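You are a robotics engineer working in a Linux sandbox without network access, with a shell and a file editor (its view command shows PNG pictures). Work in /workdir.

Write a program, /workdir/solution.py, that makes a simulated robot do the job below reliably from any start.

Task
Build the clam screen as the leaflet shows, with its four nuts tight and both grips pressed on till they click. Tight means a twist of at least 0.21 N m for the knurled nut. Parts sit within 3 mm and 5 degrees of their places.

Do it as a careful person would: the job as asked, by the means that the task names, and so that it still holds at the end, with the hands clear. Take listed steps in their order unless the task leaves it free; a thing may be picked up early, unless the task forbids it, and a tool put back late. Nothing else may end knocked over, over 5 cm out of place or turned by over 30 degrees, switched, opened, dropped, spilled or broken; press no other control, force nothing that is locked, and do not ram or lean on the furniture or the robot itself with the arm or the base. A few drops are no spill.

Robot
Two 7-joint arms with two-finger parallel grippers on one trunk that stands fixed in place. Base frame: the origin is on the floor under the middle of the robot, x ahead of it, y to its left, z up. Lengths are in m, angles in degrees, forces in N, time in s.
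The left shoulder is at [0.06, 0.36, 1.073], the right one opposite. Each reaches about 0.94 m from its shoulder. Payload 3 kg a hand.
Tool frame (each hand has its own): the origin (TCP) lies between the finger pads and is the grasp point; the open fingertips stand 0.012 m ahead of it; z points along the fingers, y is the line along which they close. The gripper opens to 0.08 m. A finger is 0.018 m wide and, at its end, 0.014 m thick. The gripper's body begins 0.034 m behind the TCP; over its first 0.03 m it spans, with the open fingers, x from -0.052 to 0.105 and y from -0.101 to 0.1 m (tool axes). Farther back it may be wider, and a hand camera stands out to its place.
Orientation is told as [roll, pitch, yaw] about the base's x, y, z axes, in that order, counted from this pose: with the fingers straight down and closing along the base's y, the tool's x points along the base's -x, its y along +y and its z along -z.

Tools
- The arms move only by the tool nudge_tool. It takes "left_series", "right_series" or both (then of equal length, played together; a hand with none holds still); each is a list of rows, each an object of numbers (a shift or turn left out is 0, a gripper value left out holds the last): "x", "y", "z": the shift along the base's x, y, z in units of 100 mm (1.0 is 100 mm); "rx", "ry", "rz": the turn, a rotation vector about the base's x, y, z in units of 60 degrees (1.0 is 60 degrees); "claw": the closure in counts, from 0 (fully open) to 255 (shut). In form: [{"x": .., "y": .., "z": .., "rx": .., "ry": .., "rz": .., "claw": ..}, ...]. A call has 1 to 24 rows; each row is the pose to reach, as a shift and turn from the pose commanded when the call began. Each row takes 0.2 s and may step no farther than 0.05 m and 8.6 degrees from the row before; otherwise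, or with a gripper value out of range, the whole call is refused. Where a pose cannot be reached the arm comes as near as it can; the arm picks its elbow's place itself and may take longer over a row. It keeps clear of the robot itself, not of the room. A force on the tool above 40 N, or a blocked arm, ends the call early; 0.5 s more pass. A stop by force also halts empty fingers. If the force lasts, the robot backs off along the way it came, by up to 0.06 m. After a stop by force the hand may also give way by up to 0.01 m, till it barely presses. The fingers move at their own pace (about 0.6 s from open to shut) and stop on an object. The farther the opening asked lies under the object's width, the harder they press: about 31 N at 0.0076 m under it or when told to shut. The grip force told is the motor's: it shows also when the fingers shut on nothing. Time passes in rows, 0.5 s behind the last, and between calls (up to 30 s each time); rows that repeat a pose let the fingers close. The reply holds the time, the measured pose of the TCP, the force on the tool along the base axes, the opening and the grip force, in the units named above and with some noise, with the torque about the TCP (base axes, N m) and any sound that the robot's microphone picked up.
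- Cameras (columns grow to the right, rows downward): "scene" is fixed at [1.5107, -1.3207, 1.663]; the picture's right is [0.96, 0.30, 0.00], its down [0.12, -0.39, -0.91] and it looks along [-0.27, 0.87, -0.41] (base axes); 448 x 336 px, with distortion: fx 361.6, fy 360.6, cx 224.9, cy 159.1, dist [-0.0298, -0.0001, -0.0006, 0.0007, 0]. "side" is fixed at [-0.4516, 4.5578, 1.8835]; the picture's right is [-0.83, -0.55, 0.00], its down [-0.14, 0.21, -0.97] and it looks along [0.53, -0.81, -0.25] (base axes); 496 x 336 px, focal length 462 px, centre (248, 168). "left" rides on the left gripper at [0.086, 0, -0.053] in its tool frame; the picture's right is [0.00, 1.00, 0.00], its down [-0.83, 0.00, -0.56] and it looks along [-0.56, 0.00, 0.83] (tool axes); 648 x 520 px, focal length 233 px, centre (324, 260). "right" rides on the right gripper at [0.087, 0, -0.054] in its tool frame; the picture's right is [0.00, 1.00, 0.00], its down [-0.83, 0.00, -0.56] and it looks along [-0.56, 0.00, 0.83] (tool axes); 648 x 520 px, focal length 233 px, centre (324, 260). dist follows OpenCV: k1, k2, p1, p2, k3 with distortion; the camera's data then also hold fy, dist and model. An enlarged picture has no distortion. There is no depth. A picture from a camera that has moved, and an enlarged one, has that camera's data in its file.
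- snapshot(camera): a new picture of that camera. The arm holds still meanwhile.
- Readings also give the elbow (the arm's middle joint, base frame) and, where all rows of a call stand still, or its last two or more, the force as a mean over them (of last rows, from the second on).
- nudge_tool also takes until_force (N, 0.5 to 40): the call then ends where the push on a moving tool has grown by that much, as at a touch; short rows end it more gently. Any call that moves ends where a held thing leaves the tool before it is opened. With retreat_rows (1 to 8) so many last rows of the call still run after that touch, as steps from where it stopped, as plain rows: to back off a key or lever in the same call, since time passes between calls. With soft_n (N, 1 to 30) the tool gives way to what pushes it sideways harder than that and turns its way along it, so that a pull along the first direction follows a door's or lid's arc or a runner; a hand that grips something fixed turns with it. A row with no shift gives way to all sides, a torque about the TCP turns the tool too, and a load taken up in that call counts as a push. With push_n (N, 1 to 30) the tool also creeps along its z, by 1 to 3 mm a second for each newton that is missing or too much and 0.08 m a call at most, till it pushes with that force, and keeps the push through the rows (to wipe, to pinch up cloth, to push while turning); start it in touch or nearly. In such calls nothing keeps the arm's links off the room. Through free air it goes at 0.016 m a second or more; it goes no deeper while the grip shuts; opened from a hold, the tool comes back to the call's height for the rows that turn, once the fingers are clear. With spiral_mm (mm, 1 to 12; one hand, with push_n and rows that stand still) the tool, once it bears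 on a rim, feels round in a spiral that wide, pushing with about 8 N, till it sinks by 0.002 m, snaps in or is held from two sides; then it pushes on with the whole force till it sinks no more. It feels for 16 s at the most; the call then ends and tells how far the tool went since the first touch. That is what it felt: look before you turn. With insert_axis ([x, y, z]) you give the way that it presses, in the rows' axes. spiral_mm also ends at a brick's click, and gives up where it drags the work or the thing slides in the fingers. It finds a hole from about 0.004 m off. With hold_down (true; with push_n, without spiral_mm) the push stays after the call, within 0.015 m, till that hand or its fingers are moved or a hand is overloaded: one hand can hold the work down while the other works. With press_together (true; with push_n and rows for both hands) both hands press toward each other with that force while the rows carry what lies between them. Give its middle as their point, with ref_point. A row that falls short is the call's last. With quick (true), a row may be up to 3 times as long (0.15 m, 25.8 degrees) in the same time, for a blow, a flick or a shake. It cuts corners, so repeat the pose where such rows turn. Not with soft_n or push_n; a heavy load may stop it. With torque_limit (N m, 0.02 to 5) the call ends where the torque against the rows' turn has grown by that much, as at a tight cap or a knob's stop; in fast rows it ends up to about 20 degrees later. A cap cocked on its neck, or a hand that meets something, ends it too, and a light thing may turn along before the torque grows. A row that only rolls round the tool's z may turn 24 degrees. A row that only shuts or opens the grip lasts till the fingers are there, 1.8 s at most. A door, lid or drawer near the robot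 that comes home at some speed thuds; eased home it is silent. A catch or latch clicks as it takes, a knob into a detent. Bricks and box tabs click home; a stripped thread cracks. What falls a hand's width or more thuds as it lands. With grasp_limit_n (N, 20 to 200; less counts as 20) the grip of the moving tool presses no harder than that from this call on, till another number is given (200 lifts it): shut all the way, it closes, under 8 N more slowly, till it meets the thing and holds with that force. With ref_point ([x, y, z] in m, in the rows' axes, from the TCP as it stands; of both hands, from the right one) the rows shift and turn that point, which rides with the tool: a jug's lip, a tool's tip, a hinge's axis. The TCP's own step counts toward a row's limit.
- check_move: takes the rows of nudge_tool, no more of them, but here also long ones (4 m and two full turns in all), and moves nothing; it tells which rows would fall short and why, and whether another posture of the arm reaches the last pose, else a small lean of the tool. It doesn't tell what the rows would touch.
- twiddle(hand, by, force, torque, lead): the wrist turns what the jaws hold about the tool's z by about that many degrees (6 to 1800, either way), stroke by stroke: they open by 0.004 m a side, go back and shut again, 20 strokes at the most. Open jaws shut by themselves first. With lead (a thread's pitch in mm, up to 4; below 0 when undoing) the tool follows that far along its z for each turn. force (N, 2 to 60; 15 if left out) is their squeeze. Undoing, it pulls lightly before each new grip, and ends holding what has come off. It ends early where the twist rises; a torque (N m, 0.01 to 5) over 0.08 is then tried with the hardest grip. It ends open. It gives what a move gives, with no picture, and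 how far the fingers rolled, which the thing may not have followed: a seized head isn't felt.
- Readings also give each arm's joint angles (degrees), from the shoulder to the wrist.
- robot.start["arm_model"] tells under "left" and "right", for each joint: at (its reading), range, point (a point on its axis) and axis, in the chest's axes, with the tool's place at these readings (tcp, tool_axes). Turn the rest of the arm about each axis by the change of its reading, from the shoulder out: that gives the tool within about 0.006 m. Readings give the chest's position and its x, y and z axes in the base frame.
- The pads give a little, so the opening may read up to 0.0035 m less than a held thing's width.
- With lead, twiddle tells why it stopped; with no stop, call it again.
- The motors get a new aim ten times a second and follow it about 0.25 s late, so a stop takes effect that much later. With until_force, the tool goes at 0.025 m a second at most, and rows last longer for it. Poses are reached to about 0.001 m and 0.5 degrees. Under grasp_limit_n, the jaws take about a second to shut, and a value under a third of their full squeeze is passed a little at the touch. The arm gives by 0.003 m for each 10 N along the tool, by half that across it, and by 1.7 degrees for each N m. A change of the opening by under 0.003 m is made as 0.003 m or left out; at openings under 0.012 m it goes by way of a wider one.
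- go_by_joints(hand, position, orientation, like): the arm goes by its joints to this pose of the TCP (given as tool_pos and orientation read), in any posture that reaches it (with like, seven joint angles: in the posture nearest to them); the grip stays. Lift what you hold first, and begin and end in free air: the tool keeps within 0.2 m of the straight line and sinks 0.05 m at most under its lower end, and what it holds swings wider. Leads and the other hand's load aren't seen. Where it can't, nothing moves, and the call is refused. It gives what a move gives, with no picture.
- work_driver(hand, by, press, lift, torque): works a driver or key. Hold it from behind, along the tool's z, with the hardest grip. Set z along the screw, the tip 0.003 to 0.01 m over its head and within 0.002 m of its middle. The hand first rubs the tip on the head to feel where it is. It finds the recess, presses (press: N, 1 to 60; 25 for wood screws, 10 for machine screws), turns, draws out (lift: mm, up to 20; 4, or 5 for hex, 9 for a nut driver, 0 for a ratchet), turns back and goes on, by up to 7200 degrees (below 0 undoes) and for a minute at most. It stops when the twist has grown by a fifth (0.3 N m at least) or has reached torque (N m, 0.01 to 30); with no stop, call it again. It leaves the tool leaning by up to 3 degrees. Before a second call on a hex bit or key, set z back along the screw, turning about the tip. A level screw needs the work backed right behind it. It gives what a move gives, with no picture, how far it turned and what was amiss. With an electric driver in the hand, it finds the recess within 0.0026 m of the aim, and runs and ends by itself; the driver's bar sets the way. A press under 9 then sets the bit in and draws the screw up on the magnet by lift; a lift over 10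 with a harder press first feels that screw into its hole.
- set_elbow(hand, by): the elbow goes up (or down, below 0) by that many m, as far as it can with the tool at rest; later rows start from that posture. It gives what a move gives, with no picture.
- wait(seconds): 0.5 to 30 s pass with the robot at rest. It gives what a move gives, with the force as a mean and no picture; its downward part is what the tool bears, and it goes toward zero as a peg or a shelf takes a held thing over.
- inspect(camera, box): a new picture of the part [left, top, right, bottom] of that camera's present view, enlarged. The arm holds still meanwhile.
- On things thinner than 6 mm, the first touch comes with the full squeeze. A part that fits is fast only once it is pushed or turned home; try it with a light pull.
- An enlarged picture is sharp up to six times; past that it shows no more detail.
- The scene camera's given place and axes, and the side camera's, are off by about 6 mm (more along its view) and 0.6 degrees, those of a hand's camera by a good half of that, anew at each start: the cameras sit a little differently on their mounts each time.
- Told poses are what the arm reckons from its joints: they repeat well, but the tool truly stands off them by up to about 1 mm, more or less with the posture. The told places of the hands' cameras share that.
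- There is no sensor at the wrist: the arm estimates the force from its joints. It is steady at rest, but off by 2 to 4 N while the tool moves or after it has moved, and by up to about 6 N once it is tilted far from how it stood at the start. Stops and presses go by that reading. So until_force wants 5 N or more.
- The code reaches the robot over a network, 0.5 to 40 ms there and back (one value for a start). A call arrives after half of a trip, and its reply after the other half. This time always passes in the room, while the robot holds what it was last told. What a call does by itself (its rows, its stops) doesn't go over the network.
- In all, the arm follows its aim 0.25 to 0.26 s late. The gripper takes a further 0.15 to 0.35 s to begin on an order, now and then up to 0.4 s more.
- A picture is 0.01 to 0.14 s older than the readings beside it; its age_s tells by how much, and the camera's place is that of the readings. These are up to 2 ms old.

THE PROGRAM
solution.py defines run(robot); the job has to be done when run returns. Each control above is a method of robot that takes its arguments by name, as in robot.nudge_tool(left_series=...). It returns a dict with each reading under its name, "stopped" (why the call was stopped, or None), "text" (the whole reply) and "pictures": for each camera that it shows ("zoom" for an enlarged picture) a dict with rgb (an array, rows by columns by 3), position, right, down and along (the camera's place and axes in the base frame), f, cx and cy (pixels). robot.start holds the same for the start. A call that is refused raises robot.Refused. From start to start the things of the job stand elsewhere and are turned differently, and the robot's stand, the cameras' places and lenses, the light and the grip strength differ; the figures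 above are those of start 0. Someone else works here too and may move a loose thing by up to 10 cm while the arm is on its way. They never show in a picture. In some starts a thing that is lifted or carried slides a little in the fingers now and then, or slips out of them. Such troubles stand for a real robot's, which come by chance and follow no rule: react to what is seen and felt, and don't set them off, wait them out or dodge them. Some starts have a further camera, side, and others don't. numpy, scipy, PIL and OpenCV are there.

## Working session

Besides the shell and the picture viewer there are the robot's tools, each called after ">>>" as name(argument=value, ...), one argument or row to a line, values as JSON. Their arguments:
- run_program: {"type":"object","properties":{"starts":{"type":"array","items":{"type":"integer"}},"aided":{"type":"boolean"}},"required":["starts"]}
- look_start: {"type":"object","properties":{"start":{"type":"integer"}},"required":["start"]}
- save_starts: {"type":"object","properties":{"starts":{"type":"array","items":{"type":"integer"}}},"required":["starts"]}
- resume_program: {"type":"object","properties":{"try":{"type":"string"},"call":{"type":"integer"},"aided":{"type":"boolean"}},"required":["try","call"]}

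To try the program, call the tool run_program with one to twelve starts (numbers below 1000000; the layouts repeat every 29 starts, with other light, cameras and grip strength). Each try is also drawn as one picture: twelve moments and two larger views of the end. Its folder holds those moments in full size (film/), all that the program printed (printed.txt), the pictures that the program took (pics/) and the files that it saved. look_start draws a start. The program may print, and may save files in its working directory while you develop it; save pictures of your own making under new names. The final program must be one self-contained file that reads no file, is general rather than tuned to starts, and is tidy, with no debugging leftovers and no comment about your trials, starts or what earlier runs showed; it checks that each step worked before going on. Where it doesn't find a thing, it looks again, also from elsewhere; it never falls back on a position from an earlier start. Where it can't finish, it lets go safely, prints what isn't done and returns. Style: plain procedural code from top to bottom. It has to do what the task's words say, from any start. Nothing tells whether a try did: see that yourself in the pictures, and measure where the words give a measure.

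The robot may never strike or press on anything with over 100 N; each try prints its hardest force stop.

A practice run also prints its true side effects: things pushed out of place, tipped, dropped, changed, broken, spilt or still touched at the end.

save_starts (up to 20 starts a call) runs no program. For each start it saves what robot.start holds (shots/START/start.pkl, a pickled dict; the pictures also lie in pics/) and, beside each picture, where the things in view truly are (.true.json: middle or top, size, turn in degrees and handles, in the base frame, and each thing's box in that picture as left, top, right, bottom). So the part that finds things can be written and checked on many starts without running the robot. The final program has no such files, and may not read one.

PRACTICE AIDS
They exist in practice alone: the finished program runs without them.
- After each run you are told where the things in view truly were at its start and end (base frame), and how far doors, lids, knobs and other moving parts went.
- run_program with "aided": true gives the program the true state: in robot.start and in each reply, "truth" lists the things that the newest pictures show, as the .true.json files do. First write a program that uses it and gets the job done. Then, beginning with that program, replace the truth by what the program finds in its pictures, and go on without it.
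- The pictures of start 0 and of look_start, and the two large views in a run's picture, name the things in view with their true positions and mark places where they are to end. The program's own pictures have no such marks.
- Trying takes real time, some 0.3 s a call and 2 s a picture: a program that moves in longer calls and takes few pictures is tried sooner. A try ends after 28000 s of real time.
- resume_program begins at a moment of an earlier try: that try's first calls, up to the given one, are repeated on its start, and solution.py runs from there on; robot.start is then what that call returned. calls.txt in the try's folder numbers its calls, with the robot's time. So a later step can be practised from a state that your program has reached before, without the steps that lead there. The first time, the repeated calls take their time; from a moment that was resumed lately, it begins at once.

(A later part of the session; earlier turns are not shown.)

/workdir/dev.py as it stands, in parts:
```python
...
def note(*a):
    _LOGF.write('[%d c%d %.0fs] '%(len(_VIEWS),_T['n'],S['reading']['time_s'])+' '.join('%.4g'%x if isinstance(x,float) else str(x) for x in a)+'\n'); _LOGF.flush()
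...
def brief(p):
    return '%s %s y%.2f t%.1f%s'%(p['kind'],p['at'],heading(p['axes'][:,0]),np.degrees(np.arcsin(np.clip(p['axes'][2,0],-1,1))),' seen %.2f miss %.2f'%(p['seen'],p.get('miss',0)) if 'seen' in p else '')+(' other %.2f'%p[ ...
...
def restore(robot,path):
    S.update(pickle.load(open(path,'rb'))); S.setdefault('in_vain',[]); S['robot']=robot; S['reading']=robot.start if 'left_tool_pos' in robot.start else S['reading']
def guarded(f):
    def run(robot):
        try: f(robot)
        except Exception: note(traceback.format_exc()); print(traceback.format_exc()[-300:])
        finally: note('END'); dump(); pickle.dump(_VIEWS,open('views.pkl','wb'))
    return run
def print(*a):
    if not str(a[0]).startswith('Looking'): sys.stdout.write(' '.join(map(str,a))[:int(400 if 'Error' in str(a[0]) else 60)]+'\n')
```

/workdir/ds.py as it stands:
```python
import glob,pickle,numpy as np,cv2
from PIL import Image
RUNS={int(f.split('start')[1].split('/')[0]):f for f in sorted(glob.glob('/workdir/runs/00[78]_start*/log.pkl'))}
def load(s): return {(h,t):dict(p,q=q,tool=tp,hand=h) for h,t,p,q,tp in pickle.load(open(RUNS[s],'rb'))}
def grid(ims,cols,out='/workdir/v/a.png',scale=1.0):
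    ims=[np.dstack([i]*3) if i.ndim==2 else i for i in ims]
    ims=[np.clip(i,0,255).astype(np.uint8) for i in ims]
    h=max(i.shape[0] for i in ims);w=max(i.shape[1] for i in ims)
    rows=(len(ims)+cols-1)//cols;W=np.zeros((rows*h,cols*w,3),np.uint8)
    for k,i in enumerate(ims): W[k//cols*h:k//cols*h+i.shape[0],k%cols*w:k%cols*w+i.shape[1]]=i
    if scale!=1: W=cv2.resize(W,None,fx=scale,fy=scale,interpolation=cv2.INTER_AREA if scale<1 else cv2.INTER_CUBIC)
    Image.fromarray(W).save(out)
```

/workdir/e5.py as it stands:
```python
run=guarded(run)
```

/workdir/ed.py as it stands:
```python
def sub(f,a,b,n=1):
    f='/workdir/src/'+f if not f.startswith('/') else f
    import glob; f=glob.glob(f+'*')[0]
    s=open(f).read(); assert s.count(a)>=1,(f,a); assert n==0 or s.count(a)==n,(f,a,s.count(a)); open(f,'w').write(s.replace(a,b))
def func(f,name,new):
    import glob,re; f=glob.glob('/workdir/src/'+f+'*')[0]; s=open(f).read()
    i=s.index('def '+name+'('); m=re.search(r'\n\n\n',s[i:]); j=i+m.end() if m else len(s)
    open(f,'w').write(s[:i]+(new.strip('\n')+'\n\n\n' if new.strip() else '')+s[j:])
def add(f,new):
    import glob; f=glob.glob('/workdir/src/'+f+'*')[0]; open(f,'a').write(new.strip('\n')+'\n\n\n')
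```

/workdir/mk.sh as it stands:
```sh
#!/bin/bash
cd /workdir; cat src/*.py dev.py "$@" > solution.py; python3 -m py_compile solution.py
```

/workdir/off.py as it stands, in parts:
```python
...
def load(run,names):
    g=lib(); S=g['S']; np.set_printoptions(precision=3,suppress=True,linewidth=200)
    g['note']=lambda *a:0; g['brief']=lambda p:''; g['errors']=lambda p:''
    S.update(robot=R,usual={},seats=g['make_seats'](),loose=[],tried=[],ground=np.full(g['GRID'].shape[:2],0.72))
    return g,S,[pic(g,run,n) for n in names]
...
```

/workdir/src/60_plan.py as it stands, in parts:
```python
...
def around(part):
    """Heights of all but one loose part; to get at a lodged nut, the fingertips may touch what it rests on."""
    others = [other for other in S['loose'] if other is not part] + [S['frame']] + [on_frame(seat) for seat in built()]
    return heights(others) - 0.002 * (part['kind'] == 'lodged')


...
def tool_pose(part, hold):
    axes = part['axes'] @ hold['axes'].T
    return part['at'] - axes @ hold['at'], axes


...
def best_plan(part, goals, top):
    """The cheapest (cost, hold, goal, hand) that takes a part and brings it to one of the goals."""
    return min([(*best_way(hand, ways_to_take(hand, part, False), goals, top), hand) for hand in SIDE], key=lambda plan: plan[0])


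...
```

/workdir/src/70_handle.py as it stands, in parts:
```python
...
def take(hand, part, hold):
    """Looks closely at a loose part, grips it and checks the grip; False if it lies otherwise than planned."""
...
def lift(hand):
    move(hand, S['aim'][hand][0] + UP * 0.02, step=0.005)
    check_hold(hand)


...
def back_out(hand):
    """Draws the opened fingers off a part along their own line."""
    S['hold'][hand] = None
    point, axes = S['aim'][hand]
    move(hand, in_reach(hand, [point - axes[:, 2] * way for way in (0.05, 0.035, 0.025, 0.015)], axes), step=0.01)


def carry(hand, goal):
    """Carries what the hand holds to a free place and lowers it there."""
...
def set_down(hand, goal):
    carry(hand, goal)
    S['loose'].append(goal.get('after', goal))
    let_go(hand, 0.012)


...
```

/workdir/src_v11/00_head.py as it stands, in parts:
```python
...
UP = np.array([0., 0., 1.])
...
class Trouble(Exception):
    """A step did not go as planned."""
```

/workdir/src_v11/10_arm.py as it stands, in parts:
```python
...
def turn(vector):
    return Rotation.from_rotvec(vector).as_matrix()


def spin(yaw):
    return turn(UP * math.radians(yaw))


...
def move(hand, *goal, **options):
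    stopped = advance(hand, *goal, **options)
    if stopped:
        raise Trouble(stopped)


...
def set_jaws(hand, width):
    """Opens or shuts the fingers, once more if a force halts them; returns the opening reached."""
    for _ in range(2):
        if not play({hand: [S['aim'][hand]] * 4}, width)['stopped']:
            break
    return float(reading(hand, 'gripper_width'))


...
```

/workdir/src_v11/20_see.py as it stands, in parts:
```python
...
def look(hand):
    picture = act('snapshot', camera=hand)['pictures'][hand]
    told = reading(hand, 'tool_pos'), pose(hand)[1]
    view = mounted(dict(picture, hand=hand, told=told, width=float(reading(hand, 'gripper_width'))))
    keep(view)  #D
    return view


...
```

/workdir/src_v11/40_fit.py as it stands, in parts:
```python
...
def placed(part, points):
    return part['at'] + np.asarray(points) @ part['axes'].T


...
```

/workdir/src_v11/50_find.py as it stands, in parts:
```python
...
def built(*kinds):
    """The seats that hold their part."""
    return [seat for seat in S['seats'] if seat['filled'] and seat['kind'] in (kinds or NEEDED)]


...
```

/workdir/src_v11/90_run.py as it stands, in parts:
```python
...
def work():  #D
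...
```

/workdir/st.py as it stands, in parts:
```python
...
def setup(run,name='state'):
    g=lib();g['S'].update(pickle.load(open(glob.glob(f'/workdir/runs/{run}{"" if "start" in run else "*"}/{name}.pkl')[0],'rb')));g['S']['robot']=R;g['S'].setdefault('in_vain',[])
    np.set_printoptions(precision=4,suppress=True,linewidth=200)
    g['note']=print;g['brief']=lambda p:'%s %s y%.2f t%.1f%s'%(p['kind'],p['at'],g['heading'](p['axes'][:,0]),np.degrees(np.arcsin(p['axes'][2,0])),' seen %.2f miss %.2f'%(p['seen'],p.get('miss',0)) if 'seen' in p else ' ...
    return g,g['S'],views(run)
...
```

View /workdir/v/a.png

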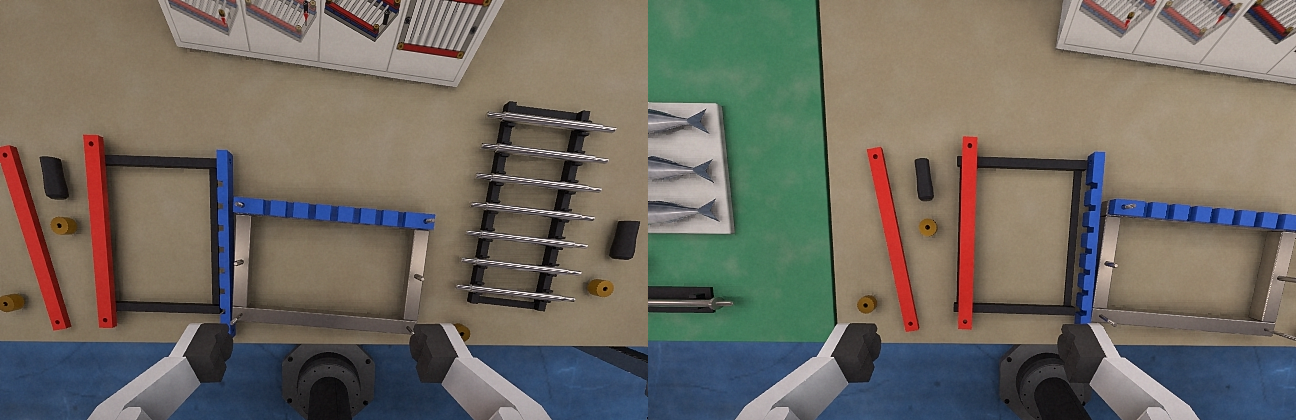

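```bash
cd /workdir && cat > p8.py <<'E'
from ed import *
func('70','stand_up','''
def stand_up(strip):
    """Lays a tipped strip across the frame, rolled so far that it sinks onto its base as the fingers open.

    Where no hold allows that, the strip is first laid there as it is.
    """
    goals = []
    for sign in [np.sign(seat['at'][1]) for seat in S['seats'] if seat['kind'] == 'blue' and not seat['filled']]:
        flat = S['frame']['axes'] @ spin(90 - 90 * sign)
        edge, axes = placed(S['frame'], (0, 0.062 * sign, 0.01)), flat @ turn([math.radians(42), 0, 0])
        goals.append(dict(kind='tipped', at=edge + axes @ (0, 0.008, 0.011), axes=axes,
                          after=dict(kind='blue', at=edge + flat @ (0, -0.011, 0.008), axes=flat)))
        goals += [dict(kind='tipped', at=edge + flat @ (0, -0.02, 0.011), axes=flat @ spin(yaw), cost=20) for yaw in (0, 180)]
    cost, hold, goal, hand = best_plan(strip, goals, around(strip))
    if not np.isfinite(cost):
        raise Trouble('a notched strip cannot be stood up')
    note('standup', cost, hand, brief(goal), hold['at'])  #D
    if not take(hand, strip, hold):
        return
    lift(hand)
    S['tried'].append((hand, *tool_pose(goal, hold)))
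    if 'after' not in goal:
        set_down(hand, goal)
        return
    carry(hand, goal)
    look(hand)  #D
    for width in (0.025, 0.04, 0.06):
        set_jaws(hand, width)
    back_out(hand)
    S['loose'].append(goal['after'])
''')
E
python3 p8.py && ./fin.sh && cat > t74.py <<'E'
from st import *
g,S,V=setup('051_start683','stock2')
def tk(hand,part,hold): print('take',hand,hold['at']); return False
g['take']=tk
g['stand_up'](g['loose']('tipped')[0])
E
python3 t74.py; cat > e12.py <<'E'
import glob
def _exp(robot):
    fs=glob.glob('/workdir/runs/051_start6[78]?/stock*.pkl')
    def far(f):
        r=pickle.load(open(f,'rb'))['reading']
        return abs(r['time_s']-robot.start['time_s'])+1e3*np.abs(np.array(r['left_joint angles'])-robot.start['left_joint angles']).sum()
    f=min(fs,key=far)
    st=robot.start; restore(robot,f); note('RESTORED',f)
    if 'arm_model' not in st: st.update({k:v for k,v in pickle.load(open('/workdir/shots/0/start.pkl','rb')).items() if k in('arm_model',)})
    work()
def screw_down(hand,seat):
    seat['fast']=True; move(hand,S['aim'][hand][0]+UP*0.04,step=0.02)
run=guarded(_exp)
_fasten=fasten
def fasten(seat):
    _fasten(seat)
    if len(built('blue'))==2 and all(s['fast'] for s in built('blue')): raise KeyError('enough')
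E
./mk.sh e12.py; grep -E "CHECK" runs/051_start673/log.txt | head -4;  grep -E "CHECK" runs/051_start676/log.txt | tail -8
```

```text
unused []
1979 lines, longest 130
standup 24.764265929303118 left tipped [0.6146 0.0229 0.751 ] y85.66 t0.1 [-0.115  0.     0.016]
take left [-0.115  0.     0.016]
[17 c38 60s] CHECKPOINT stock0
[36 c130 273s] CHECKPOINT stock1
[51 c182 388s] CHECKPOINT stock2
[60 c217 473s] CHECKPOINT stock3
[198 c753 1513s] CHECKPOINT stock11
[208 c802 1610s] CHECKPOINT nut
[214 c826 1653s] CHECKPOINT stock12
[226 c882 1758s] CHECKPOINT stock13
[230 c897 1793s] CHECKPOINT stock14
[234 c911 1825s] CHECKPOINT stock15
[238 c924 1855s] CHECKPOINT stock16
[242 c937 1885s] CHECKPOINT stock17
```

>>> resume_program(
  try="051_start683",
  call=200,
  aided=true,
)

```text
start 683: the program ran to its end; ended at 551 s after 72 calls; force stops 0; side effects: none; picture: runs/052_start683/film.png
truly, at the start (base frame, m): screen frame middle [0.79, 0.005, 0.749], turned -94.0 degrees; notched strip middle [0.7, 0.214, 0.74], turned -1.0 degrees; clamp strip middle [0.692, 0.494, 0.724], turned -170.0 degrees; notched strip middle [0.68, 0.295, 0.74], turned -14.0 degrees; clamp strip middle [0.703, 0.376, 0.736], turned -1.0 degrees; screen bar middle [0.618, -0.277, 0.738], turned -6.0 degrees; screen bar middle [0.661, -0.282, 0.738], turned -6.0 degrees; screen bar middle [0.704, -0.286, 0.738], turned -6.0 degrees; screen bar middle [0.747, -0.291, 0.738], turned -6.0 degrees; screen bar middle [0.789, -0.295, 0.738], turned -6.0 degrees; screen bar middle [0.832, -0.3, 0.738], turned -6.0 degrees; screen bar middle [0.876, -0.304, 0.738], turned 174.0 degrees; hand grip middle [0.545, -0.135, 0.732], turned 78.0 degrees; hand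 grip middle [0.614, -0.126, 0.732], turned -19.0 degrees; knurled nut middle [0.621, 0.125, 0.729], turned -178.0 degrees; knurled nut middle [0.635, -0.052, 0.729], turned -179.0 degrees
truly, at the end (base frame, m): screen frame middle [0.656, 0.02, 0.749], turned -94.0 degrees; notched strip middle [0.572, 0.026, 0.748], turned 86.0 degrees; clamp strip middle [0.692, 0.494, 0.724], turned -170.0 degrees; notched strip middle [0.742, 0.014, 0.748], turned -94.0 degrees; clamp strip middle [0.703, 0.377, 0.736], turned -1.0 degrees; screen bar middle [0.618, -0.277, 0.738], turned -6.0 degrees; screen bar middle [0.661, -0.282, 0.738], turned -6.0 degrees; screen bar middle [0.704, -0.286, 0.738], turned -6.0 degrees; screen bar middle [0.747, -0.291, 0.738], turned -6.0 degrees; screen bar middle [0.789, -0.295, 0.738], turned -6.0 degrees; screen bar middle [0.832, -0.3, 0.738], turned -6.0 degrees; screen bar middle [0.876, -0.304, 0.738], turned 174.0 degrees; hand grip middle [0.703, -0.448, 0.732], turned 74.0 degrees; hand grip middle [0.79, 0.444, 0.732], turned -35.0 degrees; knurled nut middle [0.718, 0.438, 0.729], turned -172.0 degrees; knurled nut middle [0.626, -0.422, 0.729], turned 40.0 degrees
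n work_on
    fasten(seat)
    ~~~~~~^^^^^^
  File "solution.py", line 2093, in fasten
    if len(built('blue'))==2 and all(s['fast'] for s in built('blue')): raise KeyError('enough')
                                                                        ^^^^^^^^^^^^^^^^^^^^^^^^
KeyError: 'enough'
```

>>> resume_program(
  try="051_start673",
  call=182,
  aided=true,
)

```text
start 673: the program ran to its end; ended at 514 s after 58 calls; force stops 0; side effects: none; picture: runs/053_start673/film.png
truly, at the start (base frame, m): screen frame middle [0.779, 0.083, 0.749], turned -87.0 degrees; notched strip middle [0.739, 0.298, 0.74], turned 10.0 degrees; clamp strip middle [0.73, 0.351, 0.736], turned 10.0 degrees; notched strip middle [0.72, 0.405, 0.74], turned 10.0 degrees; clamp strip middle [0.711, 0.458, 0.736], turned 10.0 degrees; screen bar middle [0.578, -0.286, 0.738], turned -5.0 degrees; screen bar middle [0.621, -0.29, 0.738], turned -5.0 degrees; screen bar middle [0.664, -0.294, 0.738], turned -5.0 degrees; screen bar middle [0.707, -0.298, 0.738], turned -5.0 degrees; screen bar middle [0.75, -0.302, 0.738], turned -5.0 degrees; screen bar middle [0.792, -0.306, 0.738], turned -5.0 degrees; screen bar middle [0.837, -0.311, 0.738], turned 175.0 degrees; hand grip middle [0.567, 0.065, 0.732], turned -162.0 degrees; hand grip middle [0.92, -0.234, 0.732], turned -168.0 degrees; knurled nut middle [0.676, -0.109, 0.729], turned 95.0 degrees; knurled nut middle [0.892, -0.126, 0.729], turned 86.0 degrees
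truly, at the end (base frame, m): screen frame middle [0.668, 0.03, 0.749], turned -87.0 degrees; notched strip middle [0.583, 0.025, 0.748], turned 94.0 degrees; clamp strip middle [0.73, 0.351, 0.736], turned 10.0 degrees; notched strip middle [0.754, 0.036, 0.748], turned -87.0 degrees; clamp strip middle [0.711, 0.458, 0.736], turned 10.0 degrees; screen bar middle [0.578, -0.286, 0.738], turned -5.0 degrees; screen bar middle [0.621, -0.29, 0.738], turned -5.0 degrees; screen bar middle [0.664, -0.294, 0.738], turned -5.0 degrees; screen bar middle [0.707, -0.298, 0.738], turned -5.0 degrees; screen bar middle [0.75, -0.302, 0.738], turned -5.0 degrees; screen bar middle [0.792, -0.306, 0.738], turned -5.0 degrees; screen bar middle [0.837, -0.311, 0.738], turned 175.0 degrees; hand grip middle [0.92, -0.234, 0.732], turned -168.0 degrees; bar cradle middle [0.708, -0.298, 0.729], turned -95.0 degrees; strip rest middle [0.725, 0.378, 0.726], turned -80.0 degrees
n work_on
    fasten(seat)
    ~~~~~~^^^^^^
  File "solution.py", line 2093, in fasten
    if len(built('blue'))==2 and all(s['fast'] for s in built('blue')): raise KeyError('enough')
                                                                        ^^^^^^^^^^^^^^^^^^^^^^^^
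KeyError: 'enough'
```

```bash
cd /workdir && for r in 052_start683 053_start673; do grep -E "take|standup|TROUBLE|!!|down|flat" runs/$r/log.txt | sed 's/  */ /g' | cut -c1-220; echo; done
```

```text
[4 c12 435s] standup 24.76 left tipped [0.6147 0.0229 0.7507] y85.56 t0.0 [-0.115 0. 0.016]
[7 c18 457s] take left tipped [0.6836 0.1834 0.7333] y-0.81 t-0.4 seen 0.78 miss 0.99 -> tipped [0.6834 0.1838 0.7337] y-1.10 t-1.3 seen 0.84 miss 1.11 E1,0,-3 y0 t90 hold [-0.115 0. 0.016] 0.03 4.755
[7 c26 474s] standup 2.864 left tipped [0.5962 0.0243 0.7532] y85.56 t0.0 [-0.0165 0. 0.016 ]
[10 c32 482s] take left tipped [0.6147 0.0229 0.7507] y85.56 t0.0 -> tipped [0.615 0.0218 0.7512] y85.74 t0.2 seen 0.98 miss 0.48 E-0,0,-0 y0 t90 hold [-0.0165 0. 0.016 ] 0.03 2.692
[14 c51 515s] take right blue [0.6057 0.0235 0.7477] y85.56 t0.0 -> blue [0.6077 0.0217 0.7491] y85.71 t-0.0 seen 0.98 miss 0.48 E0,1,-1 y0 t0 hold [-0.05 0. 0.006] 0.036 2.02
[16 c65 542s] down -0.3 [-1.9 0.3 -1.1] False
[19 c72 551s] flat 2 blue [0.5724 0.0253 0.748 ] y85.47 t0.1 seen 0.97 miss 0.28 [-0.4 0.3]

[4 c13 412s] standup 2.786 left tipped [0.6069 0.0265 0.7541] y93.37 t-0.2 [-0.0165 0. 0.016 ]
[7 c19 445s] take left tipped [0.6759 0.2273 0.7447] y40.89 t-5.0 seen 0.86 miss 1.06 -> tipped [0.6745 0.2274 0.7429] y40.82 t-4.0 seen 0.70 miss 1.63 E1,-0,2 y0 t96 hold [-0.0165 0. 0.016 ] 0.03 2.642
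[11 c37 479s] take right blue [0.6165 0.0271 0.7485] y93.37 t-0.2 -> blue [0.6193 0.0274 0.7501] y93.78 t0.2 seen 0.97 miss 0.48 E-0,1,-2 y0 t0 hold [-0.05 0. 0.006] 0.036 2.061
[13 c51 505s] down -0.1 [ 1. -0.1 0.7] False
[16 c58 514s] flat 2 blue [0.5832 0.0251 0.7485] y93.50 t-0.1 seen 0.98 miss 0.27 [0.8 0.2]
```

>>> resume_program(
  try="051_start676",
  call=882,
  aided=true,
)

```text
start 676: the program ran to its end; ended at 1859 s after 54 calls; force stops 0; side effects: none; picture: runs/054_start676/film.png
truly, at the start (base frame, m): screen frame middle [0.797, -0.084, 0.749], turned -98.0 degrees; notched strip middle [0.753, 0.174, 0.74], turned 0.0 degrees; clamp strip middle [0.855, 0.222, 0.736], turned 2.0 degrees; notched strip middle [0.813, 0.275, 0.737], turned 0.0 degrees; clamp strip middle [0.673, 0.399, 0.727], turned -33.0 degrees; screen bar middle [0.646, -0.371, 0.738], turned -5.0 degrees; screen bar middle [0.689, -0.375, 0.738], turned -5.0 degrees; screen bar middle [0.732, -0.379, 0.738], turned -5.0 degrees; screen bar middle [0.774, -0.383, 0.738], turned -5.0 degrees; screen bar middle [0.817, -0.387, 0.738], turned -5.0 degrees; screen bar middle [0.86, -0.391, 0.738], turned -5.0 degrees; screen bar middle [0.904, -0.395, 0.738], turned 175.0 degrees; hand grip middle [0.59, 0.082, 0.732], turned 108.0 degrees; hand grip middle [0.546, -0.217, 0.732], turned -141.0 degrees; knurled nut middle [0.568, -0.086, 0.729], turned -126.0 degrees; knurled nut middle [0.634, -0.088, 0.729], turned -92.0 degrees
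truly, at the end (base frame, m): screen frame middle [0.642, -0.03, 0.749], turned -91.0 degrees; notched strip middle [0.727, -0.032, 0.748], turned -91.0 degrees; clamp strip middle [0.556, -0.029, 0.76], turned -91.0 degrees; notched strip middle [0.557, -0.029, 0.748], turned -91.0 degrees; clamp strip middle [0.727, -0.032, 0.76], turned -91.0 degrees; screen bar middle [0.641, -0.063, 0.752], turned -91.0 degrees; screen bar middle [0.641, -0.129, 0.752], turned 89.0 degrees; screen bar middle [0.642, -0.096, 0.752], turned -91.0 degrees; screen bar middle [0.642, -0.03, 0.752], turned -91.0 degrees; screen bar middle [0.644, 0.003, 0.752], turned -91.0 degrees; screen bar middle [0.643, 0.036, 0.752], turned -91.0 degrees; screen bar middle [0.643, 0.069, 0.752], turned 89.0 degrees; hand grip middle [0.643, 0.108, 0.77], turned 38.0 degrees; hand grip middle [0.64, -0.168, 0.77], turned 58.0 degrees; knurled nut middle [0.555, -0.164, 0.78], turned 157.0 degrees; knurled nut middle [0.725, -0.166, 0.78], turned 0.0 degrees
n work_on
    fasten(seat)
    ~~~~~~^^^^^^
  File "solution.py", line 2093, in fasten
    if len(built('blue'))==2 and all(s['fast'] for s in built('blue')): raise KeyError('enough')
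                                                                        ^^^^^^^^^^^^^^^^^^^^^^^^
KeyError: 'enough'
```

```bash
cd /workdir && grep -E "take|TROUBLE|!!|down|pressed" runs/054_start676/log.txt | sed 's/  */ /g' | cut -c1-200; ./fin.sh && cp solution.py final_v11.py && ./mk.sh e5.py && cat lg.py | head -40
```

```text
[6 c16 1789s] take right grip [ 0.7613 -0.5205 0.7322] y160.03 t-0.0 seen 1.00 miss 0.34 other 1.03 -> grip [ 0.7585 -0.5187 0.732 ] y161.08 t-1.0 seen 0.96 miss 1.01 other 2.10 E0,-0,0 y-86 t88 hold 
[8 c30 1817s] down 24.2 [-1.3 3.2 -3.5] True
[10 c40 1834s] down 8.2 [-2.7 1.4 1. ] False
[12 c52 1856s] !! nudge_tool heard: snap
[12 c52 1856s] pressed -0.2 [-6.4 -4. 23.8]
unused []
1979 lines, longest 130
import sys,re,glob
def story(f,limit=900):
    out=[];kind=''
    for l in open(f):
        m=re.match(r'\[(\d+) c(\d+) (\d+)s\] (.*)',l)
        if not m: 
            if 'Error' in l: out.append('EXC:'+l.strip()[:80])
            continue
        v,c,t,x=m.groups();w=x.split()
        if w[0]=='plan': out.append('|%s%s@%s'%(w[2][0].upper(),w[3][:2],v))
        elif w[0]=='shift': out.append('|sh@'+v)
        elif w[0]=='down': out.append('' if abs(float(w[1]))<3 else w[1])
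        elif w[0]=='standup': out.append('|UP@'+v)
        elif w[0]=='drag': out.append('|DRAG')
        elif w[0]=='drawn': out.append('drawn')
        elif w[0]=='twiddle': out.append('tw')
        elif w[0]=='twists': out.append('T')
        elif w[0] in('touch','pressed'): out.append(w[0][0]+w[1])
        elif w[0]=='TROUBLE': out.append('<<%s@%s c%s>>'%(' '.join(w[1:])[:44],v,c))
        elif w[0]=='!!' and 'torque grew' in x: pass
        elif w[0]=='!!': out.append('!'+' '.join(w[2:]).replace('stopped in row','')[:38]+'!')
        elif w[0]=='END': out.append('END %ss'%t)
    return ' '.join(out)[:limit]
if __name__=='__main__':
    lim=int(sys.argv[2]) if len(sys.argv)>2 else 900
    for f in sorted(glob.glob('/workdir/runs/%s*/log.txt'%sys.argv[1]),key=lambda f:int(f.split('start')[1].split('/')[0])):
        print(f.split('start')[1].split('/')[0],story(f,lim))
```

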